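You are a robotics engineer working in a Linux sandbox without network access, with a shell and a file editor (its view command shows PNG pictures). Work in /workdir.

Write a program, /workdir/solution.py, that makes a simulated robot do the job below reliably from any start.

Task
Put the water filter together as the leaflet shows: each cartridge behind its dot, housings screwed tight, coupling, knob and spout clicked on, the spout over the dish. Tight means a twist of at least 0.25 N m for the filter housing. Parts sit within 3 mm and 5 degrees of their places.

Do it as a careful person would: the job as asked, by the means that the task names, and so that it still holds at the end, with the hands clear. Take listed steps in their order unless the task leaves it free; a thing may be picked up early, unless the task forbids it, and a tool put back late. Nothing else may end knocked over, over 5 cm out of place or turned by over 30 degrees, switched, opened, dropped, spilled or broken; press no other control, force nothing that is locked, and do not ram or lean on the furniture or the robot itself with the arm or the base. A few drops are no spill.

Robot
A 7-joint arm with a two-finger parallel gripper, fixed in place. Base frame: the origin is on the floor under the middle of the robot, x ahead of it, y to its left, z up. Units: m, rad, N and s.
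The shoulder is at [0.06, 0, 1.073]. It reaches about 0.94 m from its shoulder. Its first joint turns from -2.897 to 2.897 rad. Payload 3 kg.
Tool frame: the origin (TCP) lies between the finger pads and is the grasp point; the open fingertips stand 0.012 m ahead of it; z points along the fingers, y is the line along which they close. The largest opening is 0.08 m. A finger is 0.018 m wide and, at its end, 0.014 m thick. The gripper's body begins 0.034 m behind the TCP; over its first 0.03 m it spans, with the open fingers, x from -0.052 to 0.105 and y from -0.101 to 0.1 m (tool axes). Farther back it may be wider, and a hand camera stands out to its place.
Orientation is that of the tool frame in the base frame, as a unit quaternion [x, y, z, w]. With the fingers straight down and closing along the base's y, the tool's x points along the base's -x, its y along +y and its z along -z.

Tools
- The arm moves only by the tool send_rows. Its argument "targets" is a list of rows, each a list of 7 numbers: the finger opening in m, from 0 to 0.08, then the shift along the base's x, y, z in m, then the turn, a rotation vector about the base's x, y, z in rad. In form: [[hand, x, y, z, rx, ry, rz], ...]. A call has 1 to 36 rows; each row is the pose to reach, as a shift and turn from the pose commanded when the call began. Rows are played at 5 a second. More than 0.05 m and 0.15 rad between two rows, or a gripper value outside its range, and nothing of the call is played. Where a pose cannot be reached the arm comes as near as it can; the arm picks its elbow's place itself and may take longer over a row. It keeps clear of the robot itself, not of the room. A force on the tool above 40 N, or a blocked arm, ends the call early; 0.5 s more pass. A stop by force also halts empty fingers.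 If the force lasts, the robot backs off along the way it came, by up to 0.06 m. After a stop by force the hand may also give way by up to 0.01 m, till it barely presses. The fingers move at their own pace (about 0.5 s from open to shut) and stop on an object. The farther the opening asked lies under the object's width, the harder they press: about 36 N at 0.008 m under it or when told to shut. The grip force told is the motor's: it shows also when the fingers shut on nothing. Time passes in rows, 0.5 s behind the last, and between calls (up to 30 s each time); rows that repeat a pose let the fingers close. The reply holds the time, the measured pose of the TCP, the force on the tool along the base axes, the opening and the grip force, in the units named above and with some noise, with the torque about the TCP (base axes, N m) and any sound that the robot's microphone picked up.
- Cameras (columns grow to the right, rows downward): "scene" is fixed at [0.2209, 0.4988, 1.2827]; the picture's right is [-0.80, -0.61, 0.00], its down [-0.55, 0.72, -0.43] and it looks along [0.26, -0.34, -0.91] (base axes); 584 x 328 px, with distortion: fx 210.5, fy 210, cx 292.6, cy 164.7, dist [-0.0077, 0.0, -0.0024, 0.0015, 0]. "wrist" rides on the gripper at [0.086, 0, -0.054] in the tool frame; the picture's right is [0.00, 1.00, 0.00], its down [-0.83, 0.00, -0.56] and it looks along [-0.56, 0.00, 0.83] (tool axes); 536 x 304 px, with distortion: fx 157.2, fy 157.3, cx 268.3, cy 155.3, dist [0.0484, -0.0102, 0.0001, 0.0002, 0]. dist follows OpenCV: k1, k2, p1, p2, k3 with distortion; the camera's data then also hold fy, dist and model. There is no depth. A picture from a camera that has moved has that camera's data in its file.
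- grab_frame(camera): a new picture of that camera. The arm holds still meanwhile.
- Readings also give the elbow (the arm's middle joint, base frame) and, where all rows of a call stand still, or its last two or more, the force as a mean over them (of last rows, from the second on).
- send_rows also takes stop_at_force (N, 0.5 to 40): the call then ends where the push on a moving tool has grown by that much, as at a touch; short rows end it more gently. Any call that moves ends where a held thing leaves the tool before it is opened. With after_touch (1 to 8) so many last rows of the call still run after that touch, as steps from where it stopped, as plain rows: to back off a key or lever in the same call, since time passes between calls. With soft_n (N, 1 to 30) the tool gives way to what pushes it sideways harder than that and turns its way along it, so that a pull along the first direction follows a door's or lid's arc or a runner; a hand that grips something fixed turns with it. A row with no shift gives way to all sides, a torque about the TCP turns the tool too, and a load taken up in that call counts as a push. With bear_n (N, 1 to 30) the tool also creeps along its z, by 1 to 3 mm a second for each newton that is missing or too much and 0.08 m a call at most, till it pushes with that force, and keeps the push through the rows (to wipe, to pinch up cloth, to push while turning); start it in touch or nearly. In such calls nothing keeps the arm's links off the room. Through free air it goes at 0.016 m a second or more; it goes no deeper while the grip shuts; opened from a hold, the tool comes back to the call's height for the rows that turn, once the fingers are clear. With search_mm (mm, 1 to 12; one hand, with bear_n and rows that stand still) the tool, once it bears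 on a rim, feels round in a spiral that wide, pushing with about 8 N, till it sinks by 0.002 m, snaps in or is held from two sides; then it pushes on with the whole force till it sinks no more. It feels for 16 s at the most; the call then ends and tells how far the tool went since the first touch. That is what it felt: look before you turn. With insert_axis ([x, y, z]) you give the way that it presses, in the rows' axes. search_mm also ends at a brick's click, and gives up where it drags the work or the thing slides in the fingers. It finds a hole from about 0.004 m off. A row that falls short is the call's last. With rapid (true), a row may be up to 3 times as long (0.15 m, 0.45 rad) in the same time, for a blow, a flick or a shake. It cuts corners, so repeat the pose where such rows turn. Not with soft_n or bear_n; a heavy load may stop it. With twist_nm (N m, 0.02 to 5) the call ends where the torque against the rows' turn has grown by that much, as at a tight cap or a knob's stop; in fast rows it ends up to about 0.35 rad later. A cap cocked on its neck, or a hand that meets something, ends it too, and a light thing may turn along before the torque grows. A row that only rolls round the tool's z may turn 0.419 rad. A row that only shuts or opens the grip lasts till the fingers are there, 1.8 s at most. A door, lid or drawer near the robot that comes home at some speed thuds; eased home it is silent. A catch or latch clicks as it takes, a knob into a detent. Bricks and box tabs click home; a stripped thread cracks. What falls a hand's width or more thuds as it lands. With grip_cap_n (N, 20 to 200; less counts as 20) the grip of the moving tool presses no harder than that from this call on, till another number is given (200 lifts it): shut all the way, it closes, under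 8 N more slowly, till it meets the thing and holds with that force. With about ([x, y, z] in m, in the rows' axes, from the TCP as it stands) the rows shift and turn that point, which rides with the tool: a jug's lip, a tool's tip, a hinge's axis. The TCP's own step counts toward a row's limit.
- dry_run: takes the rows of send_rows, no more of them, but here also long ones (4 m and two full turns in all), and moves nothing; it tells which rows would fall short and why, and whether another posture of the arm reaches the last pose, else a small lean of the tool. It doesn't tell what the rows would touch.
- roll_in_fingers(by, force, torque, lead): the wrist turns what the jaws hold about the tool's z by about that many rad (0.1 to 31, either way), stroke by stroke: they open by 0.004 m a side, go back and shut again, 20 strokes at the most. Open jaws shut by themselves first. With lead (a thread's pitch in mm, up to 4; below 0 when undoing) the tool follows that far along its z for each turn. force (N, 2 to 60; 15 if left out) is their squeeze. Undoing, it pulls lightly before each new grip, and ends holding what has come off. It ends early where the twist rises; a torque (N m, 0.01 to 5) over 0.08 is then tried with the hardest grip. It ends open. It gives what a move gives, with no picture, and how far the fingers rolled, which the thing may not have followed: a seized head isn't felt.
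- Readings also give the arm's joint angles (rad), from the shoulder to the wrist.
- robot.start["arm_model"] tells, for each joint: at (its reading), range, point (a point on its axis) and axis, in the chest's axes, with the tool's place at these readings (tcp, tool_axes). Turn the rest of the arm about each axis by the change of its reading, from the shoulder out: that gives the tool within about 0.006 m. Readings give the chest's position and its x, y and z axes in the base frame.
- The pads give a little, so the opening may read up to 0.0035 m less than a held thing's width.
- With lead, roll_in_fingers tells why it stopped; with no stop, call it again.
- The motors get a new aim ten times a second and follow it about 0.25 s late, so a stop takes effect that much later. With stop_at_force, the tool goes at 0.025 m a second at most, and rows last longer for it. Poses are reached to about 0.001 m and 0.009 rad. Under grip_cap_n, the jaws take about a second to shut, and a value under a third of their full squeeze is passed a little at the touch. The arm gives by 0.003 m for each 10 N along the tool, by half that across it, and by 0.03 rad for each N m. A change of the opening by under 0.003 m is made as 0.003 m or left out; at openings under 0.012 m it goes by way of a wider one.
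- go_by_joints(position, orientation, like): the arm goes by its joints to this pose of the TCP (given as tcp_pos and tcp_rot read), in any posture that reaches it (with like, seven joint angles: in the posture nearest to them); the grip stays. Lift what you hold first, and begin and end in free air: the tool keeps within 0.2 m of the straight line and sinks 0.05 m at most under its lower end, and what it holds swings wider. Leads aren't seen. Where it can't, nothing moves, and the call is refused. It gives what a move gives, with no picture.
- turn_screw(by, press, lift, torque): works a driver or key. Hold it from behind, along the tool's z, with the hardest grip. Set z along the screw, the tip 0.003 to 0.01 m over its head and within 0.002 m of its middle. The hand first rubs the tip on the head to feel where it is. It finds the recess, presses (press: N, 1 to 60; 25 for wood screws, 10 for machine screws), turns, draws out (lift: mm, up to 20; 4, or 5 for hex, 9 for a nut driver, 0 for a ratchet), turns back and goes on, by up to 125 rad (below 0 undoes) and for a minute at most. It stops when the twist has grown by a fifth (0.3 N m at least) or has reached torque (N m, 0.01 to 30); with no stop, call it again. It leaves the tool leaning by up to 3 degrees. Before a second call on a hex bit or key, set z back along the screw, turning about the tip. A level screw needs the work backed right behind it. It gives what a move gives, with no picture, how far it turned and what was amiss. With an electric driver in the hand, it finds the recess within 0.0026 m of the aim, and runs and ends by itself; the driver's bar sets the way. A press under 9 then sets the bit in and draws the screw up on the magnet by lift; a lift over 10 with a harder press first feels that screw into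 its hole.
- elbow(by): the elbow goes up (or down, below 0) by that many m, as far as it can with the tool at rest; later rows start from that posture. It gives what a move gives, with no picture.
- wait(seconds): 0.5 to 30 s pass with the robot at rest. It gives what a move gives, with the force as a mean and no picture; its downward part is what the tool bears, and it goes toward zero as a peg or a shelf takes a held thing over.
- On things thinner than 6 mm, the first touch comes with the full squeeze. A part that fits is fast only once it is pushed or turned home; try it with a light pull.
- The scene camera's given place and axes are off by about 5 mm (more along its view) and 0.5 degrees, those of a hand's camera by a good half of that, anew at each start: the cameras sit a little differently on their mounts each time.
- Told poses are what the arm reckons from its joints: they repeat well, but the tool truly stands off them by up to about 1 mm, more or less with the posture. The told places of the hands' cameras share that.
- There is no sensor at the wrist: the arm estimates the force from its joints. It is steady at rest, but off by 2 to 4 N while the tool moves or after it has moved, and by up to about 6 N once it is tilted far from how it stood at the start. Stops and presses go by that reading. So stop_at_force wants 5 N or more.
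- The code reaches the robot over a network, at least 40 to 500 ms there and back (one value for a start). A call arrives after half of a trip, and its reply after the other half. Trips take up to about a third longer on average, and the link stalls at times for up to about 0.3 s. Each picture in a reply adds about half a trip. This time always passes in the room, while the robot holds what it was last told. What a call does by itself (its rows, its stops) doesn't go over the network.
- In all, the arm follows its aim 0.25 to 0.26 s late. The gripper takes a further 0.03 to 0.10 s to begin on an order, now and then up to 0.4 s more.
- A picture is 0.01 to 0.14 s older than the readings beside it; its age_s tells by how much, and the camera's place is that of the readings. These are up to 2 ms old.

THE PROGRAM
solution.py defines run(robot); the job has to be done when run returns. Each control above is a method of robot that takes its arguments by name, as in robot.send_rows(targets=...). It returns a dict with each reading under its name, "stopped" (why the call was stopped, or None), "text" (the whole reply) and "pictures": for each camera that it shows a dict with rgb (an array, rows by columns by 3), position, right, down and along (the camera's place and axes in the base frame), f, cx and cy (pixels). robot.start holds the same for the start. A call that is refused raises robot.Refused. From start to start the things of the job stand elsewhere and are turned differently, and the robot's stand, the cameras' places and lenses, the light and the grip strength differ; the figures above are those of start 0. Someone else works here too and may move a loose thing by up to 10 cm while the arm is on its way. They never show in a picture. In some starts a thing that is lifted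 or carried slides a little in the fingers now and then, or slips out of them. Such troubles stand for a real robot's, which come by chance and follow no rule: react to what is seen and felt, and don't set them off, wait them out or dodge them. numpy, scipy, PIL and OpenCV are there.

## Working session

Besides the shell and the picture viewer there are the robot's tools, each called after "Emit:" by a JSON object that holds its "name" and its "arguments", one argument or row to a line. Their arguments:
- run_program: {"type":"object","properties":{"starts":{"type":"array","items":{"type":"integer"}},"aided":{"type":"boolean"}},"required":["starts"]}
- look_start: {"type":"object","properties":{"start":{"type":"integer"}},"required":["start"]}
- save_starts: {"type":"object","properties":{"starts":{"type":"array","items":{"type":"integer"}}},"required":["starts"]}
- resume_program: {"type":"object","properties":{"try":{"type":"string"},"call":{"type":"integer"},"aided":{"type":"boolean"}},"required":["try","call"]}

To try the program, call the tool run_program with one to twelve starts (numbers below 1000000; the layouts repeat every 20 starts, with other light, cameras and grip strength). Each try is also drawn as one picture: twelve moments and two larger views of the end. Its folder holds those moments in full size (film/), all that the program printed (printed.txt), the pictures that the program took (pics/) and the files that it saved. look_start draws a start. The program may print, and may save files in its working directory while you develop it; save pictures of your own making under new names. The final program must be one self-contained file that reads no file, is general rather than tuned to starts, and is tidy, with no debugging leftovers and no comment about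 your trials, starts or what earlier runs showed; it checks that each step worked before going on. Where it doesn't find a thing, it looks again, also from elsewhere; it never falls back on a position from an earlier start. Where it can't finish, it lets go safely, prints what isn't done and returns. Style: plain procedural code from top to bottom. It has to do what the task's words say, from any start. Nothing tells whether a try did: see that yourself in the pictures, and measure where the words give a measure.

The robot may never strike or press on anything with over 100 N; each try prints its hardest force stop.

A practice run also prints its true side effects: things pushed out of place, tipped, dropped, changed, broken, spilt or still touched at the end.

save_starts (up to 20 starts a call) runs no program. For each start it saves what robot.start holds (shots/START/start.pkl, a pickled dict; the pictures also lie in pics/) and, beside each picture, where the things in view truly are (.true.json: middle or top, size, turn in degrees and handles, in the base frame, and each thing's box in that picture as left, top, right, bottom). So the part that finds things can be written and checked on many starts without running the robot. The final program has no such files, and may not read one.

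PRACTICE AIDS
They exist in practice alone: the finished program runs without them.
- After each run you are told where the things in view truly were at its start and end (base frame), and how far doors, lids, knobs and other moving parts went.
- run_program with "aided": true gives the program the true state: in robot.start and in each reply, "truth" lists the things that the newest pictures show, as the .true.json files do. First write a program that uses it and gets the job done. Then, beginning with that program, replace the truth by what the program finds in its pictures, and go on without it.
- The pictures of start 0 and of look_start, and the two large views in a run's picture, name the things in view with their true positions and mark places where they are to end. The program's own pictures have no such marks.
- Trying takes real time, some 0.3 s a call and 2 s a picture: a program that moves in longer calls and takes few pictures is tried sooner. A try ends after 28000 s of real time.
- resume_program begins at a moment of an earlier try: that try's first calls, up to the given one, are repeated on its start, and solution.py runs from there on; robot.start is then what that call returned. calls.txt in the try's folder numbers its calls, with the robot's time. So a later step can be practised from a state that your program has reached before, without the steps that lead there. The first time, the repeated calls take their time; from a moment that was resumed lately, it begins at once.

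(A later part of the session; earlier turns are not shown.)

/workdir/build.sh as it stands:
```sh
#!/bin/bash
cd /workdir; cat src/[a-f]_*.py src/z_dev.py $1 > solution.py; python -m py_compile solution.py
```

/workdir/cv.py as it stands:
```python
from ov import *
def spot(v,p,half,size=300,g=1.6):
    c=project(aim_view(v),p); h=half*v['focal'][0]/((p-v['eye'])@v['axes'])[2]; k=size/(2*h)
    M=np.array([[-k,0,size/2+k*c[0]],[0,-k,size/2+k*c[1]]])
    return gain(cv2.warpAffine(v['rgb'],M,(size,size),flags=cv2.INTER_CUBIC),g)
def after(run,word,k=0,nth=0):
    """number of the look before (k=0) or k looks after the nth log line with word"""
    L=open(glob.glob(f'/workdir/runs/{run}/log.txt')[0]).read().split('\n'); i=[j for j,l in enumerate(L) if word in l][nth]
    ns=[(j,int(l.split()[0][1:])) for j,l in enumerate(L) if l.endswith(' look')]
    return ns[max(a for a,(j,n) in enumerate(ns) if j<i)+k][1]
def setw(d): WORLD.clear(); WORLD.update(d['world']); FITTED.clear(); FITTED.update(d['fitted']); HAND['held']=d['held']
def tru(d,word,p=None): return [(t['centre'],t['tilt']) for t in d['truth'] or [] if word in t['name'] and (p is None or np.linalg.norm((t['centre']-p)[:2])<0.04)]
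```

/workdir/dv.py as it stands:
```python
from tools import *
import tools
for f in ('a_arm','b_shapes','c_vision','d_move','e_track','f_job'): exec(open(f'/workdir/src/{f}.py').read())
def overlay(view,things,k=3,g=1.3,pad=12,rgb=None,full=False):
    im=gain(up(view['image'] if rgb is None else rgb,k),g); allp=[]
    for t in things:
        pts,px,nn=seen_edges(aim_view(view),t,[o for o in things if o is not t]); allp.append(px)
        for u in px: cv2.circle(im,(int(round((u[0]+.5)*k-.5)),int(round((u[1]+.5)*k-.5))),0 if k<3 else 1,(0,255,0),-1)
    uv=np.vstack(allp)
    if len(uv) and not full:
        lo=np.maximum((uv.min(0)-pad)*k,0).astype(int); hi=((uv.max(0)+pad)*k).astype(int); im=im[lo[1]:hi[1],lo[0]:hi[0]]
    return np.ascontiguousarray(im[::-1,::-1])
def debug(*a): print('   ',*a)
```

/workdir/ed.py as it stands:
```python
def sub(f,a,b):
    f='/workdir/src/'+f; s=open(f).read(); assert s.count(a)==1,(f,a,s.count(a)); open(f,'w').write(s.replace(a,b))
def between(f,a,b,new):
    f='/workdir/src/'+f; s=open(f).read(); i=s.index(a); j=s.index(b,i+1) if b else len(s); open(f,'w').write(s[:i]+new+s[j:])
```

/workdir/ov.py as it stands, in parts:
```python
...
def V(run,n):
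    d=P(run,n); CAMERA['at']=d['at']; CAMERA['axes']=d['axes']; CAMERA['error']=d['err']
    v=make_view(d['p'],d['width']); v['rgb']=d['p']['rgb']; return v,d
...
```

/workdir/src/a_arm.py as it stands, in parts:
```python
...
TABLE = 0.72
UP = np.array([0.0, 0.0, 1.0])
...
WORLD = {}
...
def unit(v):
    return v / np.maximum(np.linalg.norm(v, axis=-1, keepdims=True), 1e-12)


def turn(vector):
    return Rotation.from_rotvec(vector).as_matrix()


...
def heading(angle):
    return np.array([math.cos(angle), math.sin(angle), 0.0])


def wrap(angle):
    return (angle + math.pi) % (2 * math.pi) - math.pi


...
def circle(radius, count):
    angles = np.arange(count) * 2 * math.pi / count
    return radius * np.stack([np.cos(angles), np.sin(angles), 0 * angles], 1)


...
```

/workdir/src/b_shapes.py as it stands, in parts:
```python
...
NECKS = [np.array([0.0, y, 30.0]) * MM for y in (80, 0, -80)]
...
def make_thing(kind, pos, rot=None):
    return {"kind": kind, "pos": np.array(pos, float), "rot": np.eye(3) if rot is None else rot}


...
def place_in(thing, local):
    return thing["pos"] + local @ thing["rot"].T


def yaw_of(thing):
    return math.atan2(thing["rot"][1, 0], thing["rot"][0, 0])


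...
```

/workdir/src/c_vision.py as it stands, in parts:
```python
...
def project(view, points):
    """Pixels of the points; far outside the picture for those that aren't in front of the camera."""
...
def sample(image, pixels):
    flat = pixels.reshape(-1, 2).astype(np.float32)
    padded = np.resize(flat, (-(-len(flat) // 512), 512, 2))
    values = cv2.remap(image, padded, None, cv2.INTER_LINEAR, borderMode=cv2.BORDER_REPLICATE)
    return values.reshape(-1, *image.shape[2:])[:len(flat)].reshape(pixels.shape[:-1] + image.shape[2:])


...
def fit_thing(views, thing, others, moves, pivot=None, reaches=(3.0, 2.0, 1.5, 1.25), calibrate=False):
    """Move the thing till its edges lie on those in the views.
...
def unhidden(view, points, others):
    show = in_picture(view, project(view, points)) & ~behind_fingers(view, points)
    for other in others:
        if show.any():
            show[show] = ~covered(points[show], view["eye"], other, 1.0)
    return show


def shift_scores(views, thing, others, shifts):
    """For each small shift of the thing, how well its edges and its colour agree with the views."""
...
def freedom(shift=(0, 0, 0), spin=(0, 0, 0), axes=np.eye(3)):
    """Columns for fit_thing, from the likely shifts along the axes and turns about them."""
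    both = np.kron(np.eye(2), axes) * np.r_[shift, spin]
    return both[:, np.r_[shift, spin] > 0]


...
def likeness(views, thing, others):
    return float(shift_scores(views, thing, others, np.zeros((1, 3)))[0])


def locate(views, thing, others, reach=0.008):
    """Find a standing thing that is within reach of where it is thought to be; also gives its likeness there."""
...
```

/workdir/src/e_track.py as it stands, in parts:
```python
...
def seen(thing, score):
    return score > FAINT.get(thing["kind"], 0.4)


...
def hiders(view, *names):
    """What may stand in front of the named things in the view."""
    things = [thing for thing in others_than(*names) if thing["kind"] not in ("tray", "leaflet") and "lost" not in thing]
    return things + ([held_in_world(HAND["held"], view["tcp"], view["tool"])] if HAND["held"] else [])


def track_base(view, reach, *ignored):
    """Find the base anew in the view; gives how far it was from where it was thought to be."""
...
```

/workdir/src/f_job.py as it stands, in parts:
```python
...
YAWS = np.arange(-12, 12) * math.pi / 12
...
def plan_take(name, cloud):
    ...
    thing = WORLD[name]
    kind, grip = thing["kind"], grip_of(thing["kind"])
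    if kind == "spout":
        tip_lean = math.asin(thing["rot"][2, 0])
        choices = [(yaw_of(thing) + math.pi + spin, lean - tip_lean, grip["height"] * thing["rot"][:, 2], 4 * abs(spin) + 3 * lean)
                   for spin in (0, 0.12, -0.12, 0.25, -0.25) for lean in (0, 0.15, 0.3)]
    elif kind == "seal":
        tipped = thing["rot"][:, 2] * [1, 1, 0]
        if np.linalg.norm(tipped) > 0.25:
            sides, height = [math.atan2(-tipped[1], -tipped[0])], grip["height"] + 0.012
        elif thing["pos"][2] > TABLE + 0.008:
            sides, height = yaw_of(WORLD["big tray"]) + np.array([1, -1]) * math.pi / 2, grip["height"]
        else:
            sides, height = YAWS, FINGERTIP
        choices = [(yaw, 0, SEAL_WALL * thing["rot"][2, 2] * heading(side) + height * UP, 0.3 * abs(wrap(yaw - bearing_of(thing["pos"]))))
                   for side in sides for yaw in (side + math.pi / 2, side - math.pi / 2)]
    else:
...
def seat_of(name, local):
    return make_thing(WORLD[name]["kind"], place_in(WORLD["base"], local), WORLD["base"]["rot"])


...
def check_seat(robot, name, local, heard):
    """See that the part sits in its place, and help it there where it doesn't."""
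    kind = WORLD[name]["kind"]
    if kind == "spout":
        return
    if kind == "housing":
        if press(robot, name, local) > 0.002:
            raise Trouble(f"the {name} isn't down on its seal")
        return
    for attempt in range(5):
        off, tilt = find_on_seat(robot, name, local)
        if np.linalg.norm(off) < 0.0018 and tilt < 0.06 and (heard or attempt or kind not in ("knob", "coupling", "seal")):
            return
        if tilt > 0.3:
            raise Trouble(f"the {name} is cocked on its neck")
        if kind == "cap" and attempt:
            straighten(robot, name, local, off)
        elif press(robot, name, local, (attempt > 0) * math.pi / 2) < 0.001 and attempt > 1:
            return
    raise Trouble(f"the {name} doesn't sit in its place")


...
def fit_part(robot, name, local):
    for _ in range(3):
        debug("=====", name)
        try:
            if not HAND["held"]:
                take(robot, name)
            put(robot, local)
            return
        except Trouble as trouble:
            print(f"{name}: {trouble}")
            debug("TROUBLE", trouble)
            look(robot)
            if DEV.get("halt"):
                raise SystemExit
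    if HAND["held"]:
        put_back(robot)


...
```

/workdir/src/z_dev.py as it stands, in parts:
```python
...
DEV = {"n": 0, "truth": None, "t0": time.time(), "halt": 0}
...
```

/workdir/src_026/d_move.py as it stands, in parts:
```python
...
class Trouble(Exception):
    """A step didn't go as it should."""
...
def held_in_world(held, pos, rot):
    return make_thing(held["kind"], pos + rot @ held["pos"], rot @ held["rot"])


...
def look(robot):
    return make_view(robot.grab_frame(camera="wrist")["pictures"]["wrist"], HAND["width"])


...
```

```bash
cd /workdir; cat > t.py <<'E'
from ed import *
f='f_job.py'
between(f,'def find_on_seat','def hover_over','''def seal_on_neck(view, seat, others):
    """The pose, level or cocked, in which a seal on its neck explains the most of the red in the view."""
    def red_shown(thing):
        spots = place_in(thing, circle(0.0249, 48) + 0.002 * UP)
        return (sample(view["tints"]["red"], project(view, spots[unhidden(view, spots, others)])) - 0.6).sum()

    guesses = [dict(seat, pos=seat["pos"] + 0.012 * tilt ** 2 * heading(way) + height * UP, rot=turn(tilt * heading(way + math.pi / 2)))
               for tilt in (0, 0.14, 0.28, 0.41) for way in (YAWS[::2] if tilt else [0])
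               for height in np.arange(0.025 * tilt, 0.022 - 0.022 * tilt, 0.0015)]
    moves = freedom((0.001, 0.001, 0.002), (0.02, 0.02, 0))
    fits = [fit_thing([view], guess, others, moves)[0] for guess in sorted(guesses, key=red_shown)[-6:] + [seat]]
    return max(fits, key=lambda thing: red_shown(thing) * likeness([view], thing, others))


def find_on_seat(robot, name, local):
    """How far off its seat a picture shows the part, and how tilted; a part that isn't there at all is lost."""
    view = look(robot)
    track_base(view, 0.004, name)
    others, seat = hiders(view, name), seat_of(name, local)
    if seat["kind"] == "seal":
        thing = seal_on_neck(view, seat, others)
    elif seat["kind"] == "cap":
        thing, _ = locate([view], seat, others, 0.012)
    else:
        lifts = np.outer(np.arange(-0.002, 0.022, 0.0005), UP)
        thing = dict(seat, pos=seat["pos"] + lifts[shift_scores([view], seat, others, lifts).argmax()])
        thing, _ = fit_thing([view], thing, others, freedom((0.0003, 0.0003, 0.005)))
    score = likeness([view], thing, others)
    debug("over seat", name, np.round((thing["pos"] - seat["pos"]) * 1e3, 1), round(math.degrees(math.acos(min(1, thing["rot"][2, 2])))), round(score, 2))
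    if not seen(thing, 1.15 * score):
        WORLD[name]["lost"] = True
        raise Trouble(f"the {name} isn't on its seat")
    WORLD[name] = thing
    return thing["pos"] - seat["pos"], math.acos(min(1.0, thing["rot"][2, 2]))


''')
E
python t.py && ./build.sh; cat > t.py <<'E'
from cv import *
import dv,time
cases=[('027_start3','over seat cap 2',0),('027_start7','over seat cap 3',0)]
for run in ('028_start0','028_start7','028_start9','028_start3','026_start9','026_start0','026_start7'):
    L=[l.strip()[:16] for l in open(f'runs/{run}/log.txt') if 'over seat seal' in l]
    cases+=[(run,w,L[:i].count(w)) for i,w in enumerate(L)]
for run,w,k in cases:
    m=after(run,w,0,k); v,d=V(run,m); setw(d); name=w[10:]; p=WORLD[name]['pos']
    o=[]; dv.look=lambda r:v; dv.debug=lambda *a: o.extend(a[2:]) if a[0]!='base' else 0
    loc=min(NECKS,key=lambda n:np.linalg.norm((place_in(WORLD['base'],n)-p)[:2]))+0.092*UP*('cap' in w)
    t=time.time()
    try: find_on_seat(None,name,loc)
    except Trouble as e: o.append(e)
    print(o[0][2],o[1:],[(round((c-p)[2]*1e3-2),t) for c,t in tru(d,'seal' if 'seal' in w else 'cap',p)],round(time.time()-t,1),end=' | ')
E
python t.py
```

```text
0.0 [0, 0.57] [(8, 3)] 0.2 | 0.0 [0, 0.62] [(7, 0)] 0.2 | 16.3 [1, 0.77] [(16, 1)] 1.1 | 12.5 [0, 0.75] [(12, 0)] 1.2 | 11.8 [0, 0.76] [(12, 1)] 1.1 | 11.5 [23, 0.69] [(11, 24)] 1.2 | 13.3 [0, 0.72] [(14, 2)] 1.3 | -0.3 [0, 0.72] [(0, 0)] 1.2 | 14.2 [7, 0.74] [(14, 6)] 1.0 | 0.8 [0, 0.71] [(0, 0)] 1.1 | 11.7 [8, 0.74] [(12, 8)] 1.1 | 0.3 [0, 0.73] [(0, 0)] 1.2 | 15.3 [0, 0.73] [(16, 1)] 1.1 | 14.9 [0, 0.73] [(15, 0)] 1.1 | 13.4 [0, 0.74] [(13, 0)] 1.3 | 10.7 [23, 0.73] [(10, 23)] 1.3 | 11.4 [23, 0.75] [(11, 23)] 1.0 | 10.6 [23, 0.69] [(11, 23)] 1.1 | 11.2 [24, 0.77] [(11, 23)] 1.0 | 11.0 [16, 0.75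] [(10, 19)] 1.1 | 10.7 [23, 0.75] [(11, 23)] 1.0 | 11.1 [23, 0.73] [(11, 23)] 0.9 | 12.0 [16, 0.77] [(10, 21)] 1.0 | 10.9 [23, 0.7] [(11, 24)] 1.1 | 10.6 [23, 0.67] [(11, 24)] 1.2 | 11.2 [23, 0.7] [(11, 23)] 1.1 | 
```

```bash
cd /workdir; cat > t.py <<'E'
from ed import *
f='f_job.py'
sub(f,'if tilt > 0.3:','if tilt > 0.25:')
sub(f,'np.linalg.norm(tipped) > 0.25','np.linalg.norm(tipped) > 0.2')
sub(f,'''            if DEV.get("halt"):
                raise SystemExit
''','''            if name in WORLD and "lost" not in WORLD[name] and WORLD[name]["pos"][2] > TABLE + 0.02 and WORLD[name]["rot"][2, 2] > 0.97:
                return
''')
E
python t.py && ./build.sh
```

```text
(no output)
```

Emit:
{"name": "run_program", "arguments": {
  "starts": [1,2,4,5,6,8,10,11],
  "aided": true
}}

```text
start 1: the program ran to its end; ended at 1464 s after 767 calls; force stops 0; side effects: none; picture: runs/029_start1/film.png
truly, at the start (base frame, m): water filter base middle [0.49, 0.143, 0.744], turned -99.0 degrees; housing seal middle [0.29, 0.57, 0.734], turned 1.0 degrees; sediment cartridge middle [0.372, 0.407, 0.775], turned 1.0 degrees; cartridge cap middle [0.28, -0.118, 0.733], turned 0.0 degrees; housing seal middle [0.291, 0.485, 0.734], turned 1.0 degrees; carbon cartridge middle [0.37, 0.567, 0.775], turned 1.0 degrees; cartridge cap middle [0.28, -0.188, 0.733], turned 0.0 degrees; housing seal middle [0.292, 0.4, 0.734], turned 1.0 degrees; ceramic cartridge middle [0.371, 0.487, 0.775], turned 1.0 degrees; cartridge cap middle [0.279, -0.258, 0.733], turned 0.0 degrees; drip dish middle [0.356, -0.128, 0.733], turned 0.0 degrees; drip grille middle [0.355, -0.248, 0.736], turned 0.0 degrees; filter housing middle [0.45, 0.573, 0.79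], turned 1.0 degrees; filter housing middle [0.451, 0.488, 0.79], turned 1.0 degrees; filter housing middle [0.452, 0.403, 0.79], turned 1.0 degrees; inlet coupling middle [0.434, -0.114, 0.738], turned 0.0 degrees
truly, at the end (base frame, m): water filter base middle [0.491, 0.143, 0.744], turned -99.0 degrees; housing seal middle [0.538, 0.23, 0.752], turned -42.0 degrees; sediment cartridge middle [0.538, 0.229, 0.801], turned -31.0 degrees; cartridge cap middle [0.538, 0.229, 0.851], turned 4.0 degrees; housing seal middle [0.525, 0.151, 0.752], turned -42.0 degrees; carbon cartridge middle [0.525, 0.15, 0.801], turned 54.0 degrees; cartridge cap middle [0.525, 0.149, 0.851], turned -15.0 degrees; housing seal middle [0.512, 0.071, 0.752], turned -38.0 degrees; ceramic cartridge middle [0.513, 0.072, 0.801], turned 24.0 degrees; cartridge cap middle [0.512, 0.072, 0.851], turned 11.0 degrees; drip dish middle [0.425, 0.024, 0.737], turned 77.0 degrees; drip grille middle [0.425, 0.024, 0.746], turned -119.0 degrees; filter housing middle [0.538, 0.23, 0.82], turned 109.0 degrees; filter housing middle [0.525, 0.151, 0.82], turned 114.0 degrees; filter housing middle [0.512, 0.072, 0.82], turned 120.0 degrees; inlet coupling middle [0.546, 0.279, 0.764], turned 127.0 degrees
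carbon: the carbon slipped out of the fingers
The water filter is put together.

start 2: the program ran to its end; ended at 1534 s after 759 calls; force stops 0; side effects: none; picture: runs/029_start2/film.png
truly, at the start (base frame, m): water filter base middle [0.551, 0.141, 0.744], turned -88.0 degrees; housing seal middle [0.358, 0.56, 0.734], turned 1.0 degrees; sediment cartridge middle [0.441, 0.397, 0.775], turned 1.0 degrees; cartridge cap middle [0.341, -0.095, 0.733], turned 0.0 degrees; housing seal middle [0.36, 0.475, 0.734], turned 1.0 degrees; carbon cartridge middle [0.439, 0.557, 0.775], turned 1.0 degrees; cartridge cap middle [0.341, -0.165, 0.733], turned 0.0 degrees; housing seal middle [0.361, 0.391, 0.734], turned 1.0 degrees; ceramic cartridge middle [0.44, 0.477, 0.775], turned 1.0 degrees; cartridge cap middle [0.341, -0.235, 0.733], turned 0.0 degrees; drip dish middle [0.417, -0.105, 0.733], turned 0.0 degrees; drip grille middle [0.417, -0.225, 0.736], turned 0.0 degrees; filter housing middle [0.518, 0.563, 0.79], turned 1.0 degrees; filter housing middle [0.52, 0.478, 0.79], turned 1.0 degrees; filter housing middle [0.521, 0.393, 0.79], turned 1.0 degrees; inlet coupling middle [0.495, -0.09, 0.738], turned 0.0 degrees
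truly, at the end (base frame, m): water filter base middle [0.552, 0.142, 0.744], turned -89.0 degrees; housing seal middle [0.583, 0.236, 0.752], turned -27.0 degrees; sediment cartridge middle [0.582, 0.235, 0.801], turned -30.0 degrees; cartridge cap middle [0.581, 0.235, 0.851], turned 83.0 degrees; housing seal middle [0.585, 0.156, 0.752], turned 30.0 degrees; carbon cartridge middle [0.584, 0.156, 0.801], turned 65.0 degrees; cartridge cap middle [0.584, 0.156, 0.851], turned 2.0 degrees; housing seal middle [0.587, 0.075, 0.752], turned 29.0 degrees; ceramic cartridge middle [0.586, 0.075, 0.801], turned 26.0 degrees; cartridge cap middle [0.586, 0.075, 0.851], turned 13.0 degrees; drip dish middle [0.51, 0.013, 0.737], turned 79.0 degrees; drip grille middle [0.51, 0.012, 0.746], turned -86.0 degrees; filter housing middle [0.582, 0.235, 0.82], turned 123.0 degrees; filter housing middle [0.584, 0.155, 0.82], turned 127.0 degrees; filter housing middle [0.586, 0.075, 0.82], turned 139.0 degrees; inlet coupling middle [0.581, 0.285, 0.764], turned 148.0 degrees
The water filter is put together.

start 4: the program ran to its end; ended at 1209 s after 776 calls; force stops 0; side effects: none; picture: runs/029_start4/film.png
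truly, at the start (base frame, m): water filter base middle [0.505, 0.289, 0.744], turned -91.0 degrees; housing seal middle [0.338, 0.681, 0.734], turned 1.0 degrees; sediment cartridge middle [0.422, 0.519, 0.775], turned 1.0 degrees; cartridge cap middle [0.365, 0.039, 0.733], turned -5.0 degrees; housing seal middle [0.34, 0.596, 0.734], turned 1.0 degrees; carbon cartridge middle [0.418, 0.678, 0.775], turned 1.0 degrees; cartridge cap middle [0.358, -0.031, 0.733], turned -5.0 degrees; housing seal middle [0.343, 0.511, 0.734], turned 1.0 degrees; ceramic cartridge middle [0.42, 0.598, 0.775], turned 1.0 degrees; cartridge cap middle [0.352, -0.1, 0.733], turned -5.0 degrees; drip dish middle [0.44, 0.022, 0.733], turned -5.0 degrees; drip grille middle [0.429, -0.097, 0.736], turned -5.0 degrees; filter housing middle [0.498, 0.685, 0.79], turned 1.0 degrees; filter housing middle [0.5, 0.6, 0.79], turned 1.0 degrees; filter housing middle [0.503, 0.516, 0.79], turned 1.0 degrees; inlet coupling middle [0.519, 0.03, 0.738], turned -5.0 degrees
truly, at the end (base frame, m): water filter base middle [0.506, 0.289, 0.744], turned -91.0 degrees; housing seal middle [0.541, 0.382, 0.752], turned -29.0 degrees; sediment cartridge middle [0.54, 0.383, 0.801], turned -55.0 degrees; cartridge cap middle [0.539, 0.383, 0.851], turned 6.0 degrees; housing seal middle [0.539, 0.302, 0.752], turned 26.0 degrees; carbon cartridge middle [0.539, 0.302, 0.801], turned 58.0 degrees; cartridge cap middle [0.539, 0.301, 0.851], turned 0.0 degrees; housing seal middle [0.537, 0.222, 0.752], turned 26.0 degrees; ceramic cartridge middle [0.537, 0.222, 0.801], turned 31.0 degrees; cartridge cap middle [0.538, 0.222, 0.851], turned -19.0 degrees; drip dish middle [0.458, 0.163, 0.737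], turned 80.0 degrees; drip grille middle [0.458, 0.163, 0.746], turned -66.0 degrees; filter housing middle [0.102, 0.944, 0.457], turned -142.0 degrees; filter housing middle [0.538, 0.302, 0.82], turned 121.0 degrees; filter housing middle [0.536, 0.222, 0.82], turned 125.0 degrees; inlet coupling middle [0.541, 0.432, 0.764], turned 170.0 degrees
housing 3: the housing 3 slipped out of the fingers
housing 3: the place is out of reach
housing 3: the place is out of reach
Not done: housing 3

start 5: the program ran to its end; ended at 1153 s after 739 calls; force stops 1, the hardest at 48 N; side effects: none; picture: runs/029_start5/film.png
truly, at the start (base frame, m): water filter base middle [0.429, 0.139, 0.744], turned -88.0 degrees; housing seal middle [0.252, 0.565, 0.734], turned -1.0 degrees; sediment cartridge middle [0.328, 0.398, 0.775], turned -1.0 degrees; cartridge cap middle [0.253, -0.141, 0.733], turned 5.0 degrees; housing seal middle [0.25, 0.48, 0.734], turned -1.0 degrees; carbon cartridge middle [0.332, 0.558, 0.775], turned -1.0 degrees; cartridge cap middle [0.259, -0.211, 0.733], turned 5.0 degrees; housing seal middle [0.248, 0.395, 0.734], turned -1.0 degrees; ceramic cartridge middle [0.33, 0.478, 0.775], turned -1.0 degrees; cartridge cap middle [0.265, -0.281, 0.733], turned 5.0 degrees; drip dish middle [0.33, -0.145, 0.733], turned 5.0 degrees; drip grille middle [0.34, -0.264, 0.736], turned 5.0 degrees; filter housing middle [0.412, 0.561, 0.79], turned -1.0 degrees; filter housing middle [0.41, 0.476, 0.79], turned -1.0 degrees; filter housing middle [0.408, 0.391, 0.79], turned -1.0 degrees; inlet coupling middle [0.406, -0.123, 0.738], turned 5.0 degrees
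truly, at the end (base frame, m): water filter base middle [0.428, 0.139, 0.744], turned -88.0 degrees; housing seal middle [0.458, 0.233, 0.752], turned -29.0 degrees; sediment cartridge middle [0.459, 0.234, 0.801], turned -12.0 degrees; cartridge cap middle [0.459, 0.233, 0.851], turned 27.0 degrees; housing seal middle [0.277, 0.461, 0.731], turned 52.0 degrees; carbon cartridge middle [0.332, 0.558, 0.775], turned -1.0 degrees; cartridge cap middle [0.259, -0.211, 0.733], turned 5.0 degrees; housing seal middle [0.463, 0.073, 0.752], turned -26.0 degrees; ceramic cartridge middle [0.464, 0.073, 0.801], turned -13.0 degrees; cartridge cap middle [0.464, 0.073, 0.851], turned 20.0 degrees; drip dish middle [0.386, 0.01, 0.737], turned 96.0 degrees; drip grille middle [0.385, 0.01, 0.746], turned -39.0 degrees; filter housing middle [0.458, 0.233, 0.82], turned 116.0 degrees; filter housing middle [0.41, 0.476, 0.79], turned -1.0 degrees; filter housing middle [0.462, 0.073, 0.82], turned 126.0 degrees; inlet coupling middle [0.456, 0.283, 0.764], turned 145.0 degrees
seal 2: the seal 2 slipped out of the fingers
seal 2: the seal 2 isn't to be found
seal 2: the seal 2 isn't to be found
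seal 3: the fingers met something on the way to the seal 3
spout: the arm stopped: the arm was blocked (hand on something outside); the commanded pose is now the measured one
Not done: seal 2, carbon, cap 2, housing 2

start 6: the program ran to its end; ended at 552 s after 381 calls; force stops 0; side effects: none; picture: runs/029_start6/film.png
truly, at the start (base frame, m): water filter base middle [0.584, 0.148, 0.744], turned -73.0 degrees; housing seal middle [0.414, 0.59, 0.734], turned -6.0 degrees; sediment cartridge middle [0.477, 0.418, 0.775], turned -6.0 degrees; cartridge cap middle [0.404, -0.151, 0.733], turned 4.0 degrees; housing seal middle [0.405, 0.505, 0.734], turned -6.0 degrees; carbon cartridge middle [0.493, 0.577, 0.775], turned -6.0 degrees; cartridge cap middle [0.408, -0.221, 0.733], turned 4.0 degrees; housing seal middle [0.397, 0.421, 0.734], turned -6.0 degrees; ceramic cartridge middle [0.485, 0.497, 0.775], turned -6.0 degrees; cartridge cap middle [0.413, -0.291, 0.733], turned 4.0 degrees; drip dish middle [0.48, -0.157, 0.733], turned 4.0 degrees; drip grille middle [0.488, -0.276, 0.736], turned 4.0 degrees; filter housing middle [0.573, 0.574, 0.79], turned -6.0 degrees; filter housing middle [0.564, 0.489, 0.79], turned -6.0 degrees; filter housing middle [0.556, 0.405, 0.79], turned -6.0 degrees; inlet coupling middle [0.557, -0.137, 0.738], turned 4.0 degrees
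truly, at the end (base frame, m): water filter base middle [0.584, 0.148, 0.744], turned -73.0 degrees; housing seal middle [0.589, 0.247, 0.763], turned -14.0 degrees; sediment cartridge middle [0.477, 0.418, 0.775], turned -6.0 degrees; cartridge cap middle [0.404, -0.151, 0.733], turned 4.0 degrees; housing seal middle [0.613, 0.169, 0.764], turned 47.0 degrees; carbon cartridge middle [0.493, 0.577, 0.775], turned -6.0 degrees; cartridge cap middle [0.408, -0.221, 0.733], turned 4.0 degrees; housing seal middle [0.635, 0.092, 0.764], turned -12.0 degrees; ceramic cartridge middle [0.485, 0.497, 0.775], turned -6.0 degrees; cartridge cap middle [0.413, -0.291, 0.733], turned 4.0 degrees; drip dish middle [0.578, 0.013, 0.737], turned 54.0 degrees; drip grille middle [0.578, 0.012, 0.746], turned -66.0 degrees; filter housing middle [0.573, 0.574, 0.79], turned -6.0 degrees; filter housing middle [0.564, 0.489, 0.79], turned -6.0 degrees; filter housing middle [0.556, 0.405, 0.79], turned -6.0 degrees; inlet coupling middle [0.575, 0.295, 0.764], turned 156.0 degrees
seal 1: the seal 1 is cocked on its neck
seal 1: the fingers didn't close on the seal 1 as they should
seal 1: the fingers didn't close on the seal 1 as they should
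seal 2: the seal 2 is cocked on its neck
seal 2: the fingers didn't close on the seal 2 as they should
seal 2: the fingers didn't close on the seal 2 as they should
seal 3: the seal 3 is cocked on its neck
seal 3: the fingers didn't close on the seal 3 as they should
seal 3: the fingers didn't close on the seal 3 as they should
Not done: seal 1, seal 2, seal 3, sediment, carbon, ceramic, cap 1, cap 2, cap 3, housing 1, housing 2, housing 3

start 8: the program ran to its end; ended at 1037 s after 584 calls; force stops 0; side effects: none; picture: runs/029_start8/film.png
truly, at the start (base frame, m): water filter base middle [0.421, 0.429, 0.744], turned -37.0 degrees; housing seal middle [-0.018, 0.587, 0.734], turned 43.0 degrees; sediment cartridge middle [0.153, 0.52, 0.775], turned 43.0 degrees; cartridge cap middle [0.453, 0.103, 0.733], turned 48.0 degrees; housing seal middle [0.04, 0.525, 0.734], turned 43.0 degrees; carbon cartridge middle [0.045, 0.638, 0.775], turned 43.0 degrees; cartridge cap middle [0.505, 0.057, 0.733], turned 48.0 degrees; housing seal middle [0.098, 0.462, 0.734], turned 43.0 degrees; ceramic cartridge middle [0.099, 0.579, 0.775], turned 43.0 degrees; cartridge cap middle [0.558, 0.01, 0.733], turned 48.0 degrees; drip dish middle [0.511, 0.153, 0.733], turned 48.0 degrees; drip grille middle [0.601, 0.074, 0.736], turned 48.0 degrees; filter housing middle [0.1, 0.696, 0.79], turned 43.0 degrees; filter housing middle [0.158, 0.633, 0.79], turned 43.0 degrees; filter housing middle [0.215, 0.571, 0.79], turned 43.0 degrees; inlet coupling middle [0.552, 0.222, 0.738], turned 48.0 degrees
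truly, at the end (base frame, m): water filter base middle [0.421, 0.429, 0.744], turned -37.0 degrees; housing seal middle [0.368, 0.512, 0.752], turned 26.0 degrees; sediment cartridge middle [0.367, 0.512, 0.801], turned 18.0 degrees; cartridge cap middle [0.367, 0.512, 0.851], turned 71.0 degrees; housing seal middle [0.431, 0.463, 0.762], turned 84.0 degrees; carbon cartridge middle [0.045, 0.638, 0.775], turned 43.0 degrees; cartridge cap middle [0.489, 0.053, 0.733], turned 54.0 degrees; housing seal middle [0.494, 0.414, 0.762], turned 29.0 degrees; ceramic cartridge middle [0.099, 0.579, 0.775], turned 43.0 degrees; cartridge cap middle [0.558, 0.01, 0.733], turned 48.0 degrees; drip dish middle [0.495, 0.316, 0.737], turned 142.0 degrees; drip grille middle [0.496, 0.317, 0.746], turned -26.0 degrees; filter housing middle [0.367, 0.512, 0.82], turned -176.0 degrees; filter housing middle [0.158, 0.633, 0.79], turned 43.0 degrees; filter housing middle [0.215, 0.571, 0.79], turned 43.0 degrees; inlet coupling middle [0.327, 0.542, 0.764], turned -166.0 degrees
seal 2: the seal 2 is cocked on its neck
seal 2: the fingers didn't close on the seal 2 as they should
seal 2: the fingers didn't close on the seal 2 as they should
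seal 3: the seal 3 is cocked on its neck
seal 3: the fingers didn't close on the seal 3 as they should
seal 3: the fingers didn't close on the seal 3 as they should
spout: the spout slipped out of the fingers
spout: the spout isn't to be found
spout: the spout isn't to be found
Not done: seal 2, seal 3, carbon, ceramic, cap 2, cap 3, housing 1, housing 2, spout

start 10: the program ran to its end; ended at 904 s after 550 calls; force stops 3, the hardest at 113 N; side effects: none; picture: runs/029_start10/film.png
truly, at the start (base frame, m): water filter base middle [0.451, 0.155, 0.744], turned -98.0 degrees; housing seal middle [0.249, 0.567, 0.734], turned 4.0 degrees; sediment cartridge middle [0.341, 0.409, 0.775], turned 4.0 degrees; cartridge cap middle [0.241, -0.148, 0.733], turned 7.0 degrees; housing seal middle [0.255, 0.483, 0.734], turned 4.0 degrees; carbon cartridge middle [0.329, 0.568, 0.775], turned 4.0 degrees; cartridge cap middle [0.249, -0.217, 0.733], turned 7.0 degrees; housing seal middle [0.262, 0.398, 0.734], turned 4.0 degrees; ceramic cartridge middle [0.335, 0.489, 0.775], turned 4.0 degrees; cartridge cap middle [0.258, -0.287, 0.733], turned 7.0 degrees; drip dish middle [0.317, -0.148, 0.733], turned 7.0 degrees; drip grille middle [0.332, -0.268, 0.736], turned 7.0 degrees; filter housing middle [0.408, 0.579, 0.79], turned 4.0 degrees; filter housing middle [0.415, 0.495, 0.79], turned 4.0 degrees; filter housing middle [0.421, 0.41, 0.79], turned 4.0 degrees; inlet coupling middle [0.393, -0.124, 0.738], turned 7.0 degrees
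truly, at the end (base frame, m): water filter base middle [0.45, 0.156, 0.744], turned -98.0 degrees; housing seal middle [0.496, 0.244, 0.752], turned -39.0 degrees; sediment cartridge middle [0.495, 0.243, 0.801], turned -29.0 degrees; cartridge cap middle [0.495, 0.243, 0.851], turned 23.0 degrees; housing seal middle [0.481, 0.16, 0.764], turned -38.0 degrees; carbon cartridge middle [0.329, 0.568, 0.775], turned 4.0 degrees; cartridge cap middle [0.249, -0.217, 0.733], turned 7.0 degrees; housing seal middle [0.474, 0.086, 0.752], turned 23.0 degrees; ceramic cartridge middle [0.473, 0.086, 0.801], turned -5.0 degrees; cartridge cap middle [0.474, 0.086, 0.851], turned 9.0 degrees; drip dish middle [0.317, -0.148, 0.733], turned 7.0 degrees; drip grille middle [0.332, -0.268, 0.736], turned 7.0 degrees; filter housing middle [0.495, 0.244, 0.82], turned 111.0 degrees; filter housing middle [0.415, 0.495, 0.79], turned 4.0 degrees; filter housing middle [0.473, 0.085, 0.82], turned 126.0 degrees; inlet coupling middle [0.502, 0.293, 0.764], turned 154.0 degrees
dish: the arm stopped: the force on the tool passed its limit at 113 N (the readings are from after the stop); the commanded pose is now the measured one
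dish: the arm stopped: the force on the tool passed its limit at 74 N (the readings are from after the stop); the commanded pose is now the measured one
dish: the arm stopped: the force on the tool passed its limit at 70 N (the readings are from after the stop); the commanded pose is now the measured one
seal 2: the seal 2 isn't on its seat
seal 2: the seal 2 isn't to be found
seal 2: the seal 2 isn't to be found
Not done: dish, grille, seal 2, carbon, cap 2, housing 2

start 11: the program ran to its end; ended at 683 s after 399 calls; force stops 0; side effects: none; picture: runs/029_start11/film.png
truly, at the start (base frame, m): water filter base middle [0.436, 0.255, 0.744], turned -94.0 degrees; housing seal middle [0.249, 0.664, 0.734], turned 3.0 degrees; sediment cartridge middle [0.339, 0.504, 0.775], turned 3.0 degrees; cartridge cap middle [0.232, -0.012, 0.733], turned 2.0 degrees; housing seal middle [0.254, 0.579, 0.734], turned 3.0 degrees; carbon cartridge middle [0.329, 0.664, 0.775], turned 3.0 degrees; cartridge cap middle [0.234, -0.082, 0.733], turned 2.0 degrees; housing seal middle [0.259, 0.494, 0.734], turned 3.0 degrees; ceramic cartridge middle [0.334, 0.584, 0.775], turned 3.0 degrees; cartridge cap middle [0.237, -0.152, 0.733], turned 2.0 degrees; drip dish middle [0.309, -0.02, 0.733], turned 2.0 degrees; drip grille middle [0.312, -0.14, 0.736], turned 2.0 degrees; filter housing middle [0.408, 0.673, 0.79], turned 3.0 degrees; filter housing middle [0.414, 0.589, 0.79], turned 3.0 degrees; filter housing middle [0.419, 0.504, 0.79], turned 3.0 degrees; inlet coupling middle [0.386, -0.002, 0.738], turned 2.0 degrees
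truly, at the end (base frame, m): water filter base middle [0.438, 0.253, 0.744], turned -94.0 degrees; housing seal middle [0.477, 0.344, 0.762], turned -35.0 degrees; sediment cartridge middle [0.339, 0.504, 0.775], turned 3.0 degrees; cartridge cap middle [0.232, -0.012, 0.733], turned 2.0 degrees; housing seal middle [0.472, 0.263, 0.764], turned 25.0 degrees; carbon cartridge middle [0.329, 0.664, 0.775], turned 3.0 degrees; cartridge cap middle [0.234, -0.082, 0.733], turned 2.0 degrees; housing seal middle [0.465, 0.183, 0.763], turned -36.0 degrees; ceramic cartridge middle [0.334, 0.584, 0.775], turned 3.0 degrees; cartridge cap middle [0.237, -0.152, 0.733], turned 2.0 degrees; drip dish middle [0.384, 0.129, 0.737], turned 61.0 degrees; drip grille middle [0.384, 0.128, 0.746], turned -123.0 degrees; filter housing middle [0.408, 0.673, 0.79], turned 3.0 degrees; filter housing middle [0.414, 0.589, 0.79], turned 3.0 degrees; filter housing middle [0.419, 0.504, 0.79], turned 3.0 degrees; inlet coupling middle [0.481, 0.393, 0.764], turned 42.0 degrees
seal 1: the seal 1 is cocked on its neck
seal 1: the fingers didn't close on the seal 1 as they should
seal 1: the fingers didn't close on the seal 1 as they should
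seal 2: the seal 2 is cocked on its neck
seal 2: the fingers didn't close on the seal 2 as they should
seal 2: the fingers didn't close on the seal 2 as they should
seal 3: the seal 3 is cocked on its neck
seal 3: the fingers didn't close on the seal 3 as they should
seal 3: the fingers didn't close on the seal 3 as they should
Not done: seal 1, seal 2, seal 3, sediment, carbon, ceramic, cap 1, cap 2, cap 3, housing 1, housing 2, housing 3
```

```bash
cd /workdir
cat > t.py <<'E'
from cv import *
for s in (1,2,4,5,6,8,10,11):
  run=f'029_start{s}'; L=open(f'runs/{run}/log.txt').read().split('\n')
  for k in (1,2,3):
    w=f'over seat seal {k}'
    if not any(w in l for l in L): continue
    m=after(run,w,0,0); m0=after(run,w,-1,0); v,d=V(run,m0); setw(d)
    i=[j for j,l in enumerate(L) if w in l][0]; miss=[l for l in L[:i] if 'miss' in l][-1]
    miss=np.array(eval(miss.split('miss')[1].split(']')[0]+']'))
    h=d['held']; t=held_in_world(h,v['tcp'],v['tool']); out_=unit((v['tcp']-t['pos'])*[1,1,0]); fw=unit(-v['tool'][:,0]*[1,1,0])
    v1,d1=V(run,m); setw(d1); name=f'seal {k}'; seat=seat_of(name,NECKS[k-1]); th=seal_on_neck(v1,seat,hiders(v1,name)); hi=-th['rot'][:,2]*[1,1,0]
    T=tru(d,'seal',t['pos'])[0]; B=[x for x in d['truth'] if 'base' in x['name']][0]
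    neck=place_in(make_thing('base',np.r_[B['centre'][:2],0],WORLD['base']['rot']),NECKS[k-1]+[0.0325,0.013,0])
    e=(T[0]-neck)*1e3
    print(s,k,'off(out,fw)',np.round([-miss@out_,-miss@fw],1),'z',-miss[2],'held',np.round(h['pos']*1e3,1),'true',np.round([e@out_,e@fw],1),round(T[0][2]*1e3-752),'| tilt',round(math.degrees(math.acos(min(1,th['rot'][2,2])))),'high(out,fw)',np.round([unit(hi)@out_,unit(hi)@fw],1),'cam',round(math.degrees(wrap(math.atan2(fw[1],fw[0])-yaw_of(WORLD['base'])))))
E
python t.py
```

```text
1 1 off(out,fw) [0.4 0.5] z 19.1 held [ 0.5 23.7 11.5] true [0.5 0.3] 19 | tilt 1 high(out,fw) [ 1. -0.] cam -30
1 2 off(out,fw) [-0.2  0. ] z 18.8 held [  0.9 -24.6  11.6] true [ 0.2 -0.4] 19 | tilt 0 high(out,fw) [-0.9 -0.6] cam -30
1 3 off(out,fw) [ 0.1 -0.5] z 19.7 held [  0.8 -24.8  11.9] true [ 0.  -0.5] 19 | tilt 8 high(out,fw) [0.9 0.3] cam -30
2 1 off(out,fw) [0.2 0.3] z 19.7 held [ 1.1 24.2 11.9] true [-0.2  0.5] 20 | tilt 0 high(out,fw) [-0.1  1. ] cam -30
2 2 off(out,fw) [0.2 0.5] z 20.0 held [  1.3 -24.5  11.8] true [0.4 1.3] 20 | tilt 0 high(out,fw) [0.6 0.8] cam 30
2 3 off(out,fw) [-0.1  0. ] z 18.7 held [  1.2 -24.5  12.3] true [0.6 0.7] 19 | tilt 0 high(out,fw) [-0.2  1. ] cam 30
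4 1 off(out,fw) [-0.6 -0.4] z 20.1 held [ 1.1 24.4 11.9] true [-0.4 -0.5] 20 | tilt 1 high(out,fw) [-0.1  1. ] cam -30
4 2 off(out,fw) [-0.3  0.1] z 18.7 held [  1.3 -24.2  11.6] true [0.4 0.5] 19 | tilt 0 high(out,fw) [0.2 1. ] cam 30
4 3 off(out,fw) [ 0.1 -0.2] z 19.5 held [  1.1 -24.3  12.2] true [ 0.6 -0. ] 19 | tilt 0 high(out,fw) [0.7 0.7] cam 30
5 1 off(out,fw) [-0.5 -0.4] z 19.2 held [-0.1 24.4 11.5] true [-0.3 -1.1] 20 | tilt 1 high(out,fw) [1.  0.2] cam -31
5 3 off(out,fw) [ 0.1 -0.2] z 20.1 held [  0.2 -24.6  11.7] true [ 0.6 -0.4] 20 | tilt 7 high(out,fw) [0.5 0.9] cam -30
6 1 off(out,fw) [-0.2 -0.1] z 19.3 held [ 0.  24.3 11.6] true [0.3 0.7] 19 | tilt 15 high(out,fw) [ 1.  -0.3] cam -30
6 2 off(out,fw) [0.1 0.3] z 20.1 held [ -0.2 -24.3  11.4] true [-0.3  0.6] 20 | tilt 15 high(out,fw) [ 1.  -0.2] cam 30
6 3 off(out,fw) [0.2 0.1] z 20.7 held [ -0.1 -24.2  11.5] true [-0.1  0.6] 21 | tilt 16 high(out,fw) [ 1.  -0.2] cam -30
8 1 off(out,fw) [0.2 0.7] z 19.6 held [ 1.5 25.2 12. ] true [-0.2  1.6] 19 | tilt 0 high(out,fw) [-0.6 -0.8] cam -30
8 2 off(out,fw) [-0.6 -0.1] z 19.9 held [  0.9 -23.6  12.4] true [-0.6  0.3] 20 | tilt 8 high(out,fw) [0.9 0.5] cam 30
8 3 off(out,fw) [ 0.3 -0.5] z 19.1 held [  0.8 -23.7  11.8] true [ 0.9 -0.7] 19 | tilt 8 high(out,fw) [0.7 0.8] cam -30
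10 1 off(out,fw) [-0.  -0.3] z 18.8 held [ 0.5 23.7 11.6] true [-0.3 -0.5] 19 | tilt 1 high(out,fw) [1.  0.2] cam -29
10 2 off(out,fw) [0.3 0.4] z 19.0 held [  0.1 -25.1  11.6] true [ 0.5 -0.4] 19 | tilt 16 high(out,fw) [-0.2 -1. ] cam -30
10 3 off(out,fw) [0.1 0.6] z 19.7 held [ -0.5 -25.2  15.8] true [0.7 0.5] 20 | tilt 0 high(out,fw) [1.  0.2] cam 30
11 1 off(out,fw) [ 0.5 -0.5] z 19.7 held [ 0.2 24.7 11.4] true [0.4 0.5] 19 | tilt 23 high(out,fw) [1.  0.1] cam -30
11 2 off(out,fw) [0.1 0.4] z 18.9 held [  0.1 -23.7  12.4] true [0.  0.7] 19 | tilt 23 high(out,fw) [ 1.  -0.1] cam 30
11 3 off(out,fw) [0.2 0.1] z 19.9 held [  0.  -23.6  12. ] true [0.3 0.2] 19 | tilt 23 high(out,fw) [ 1.  -0.1] cam -30
```

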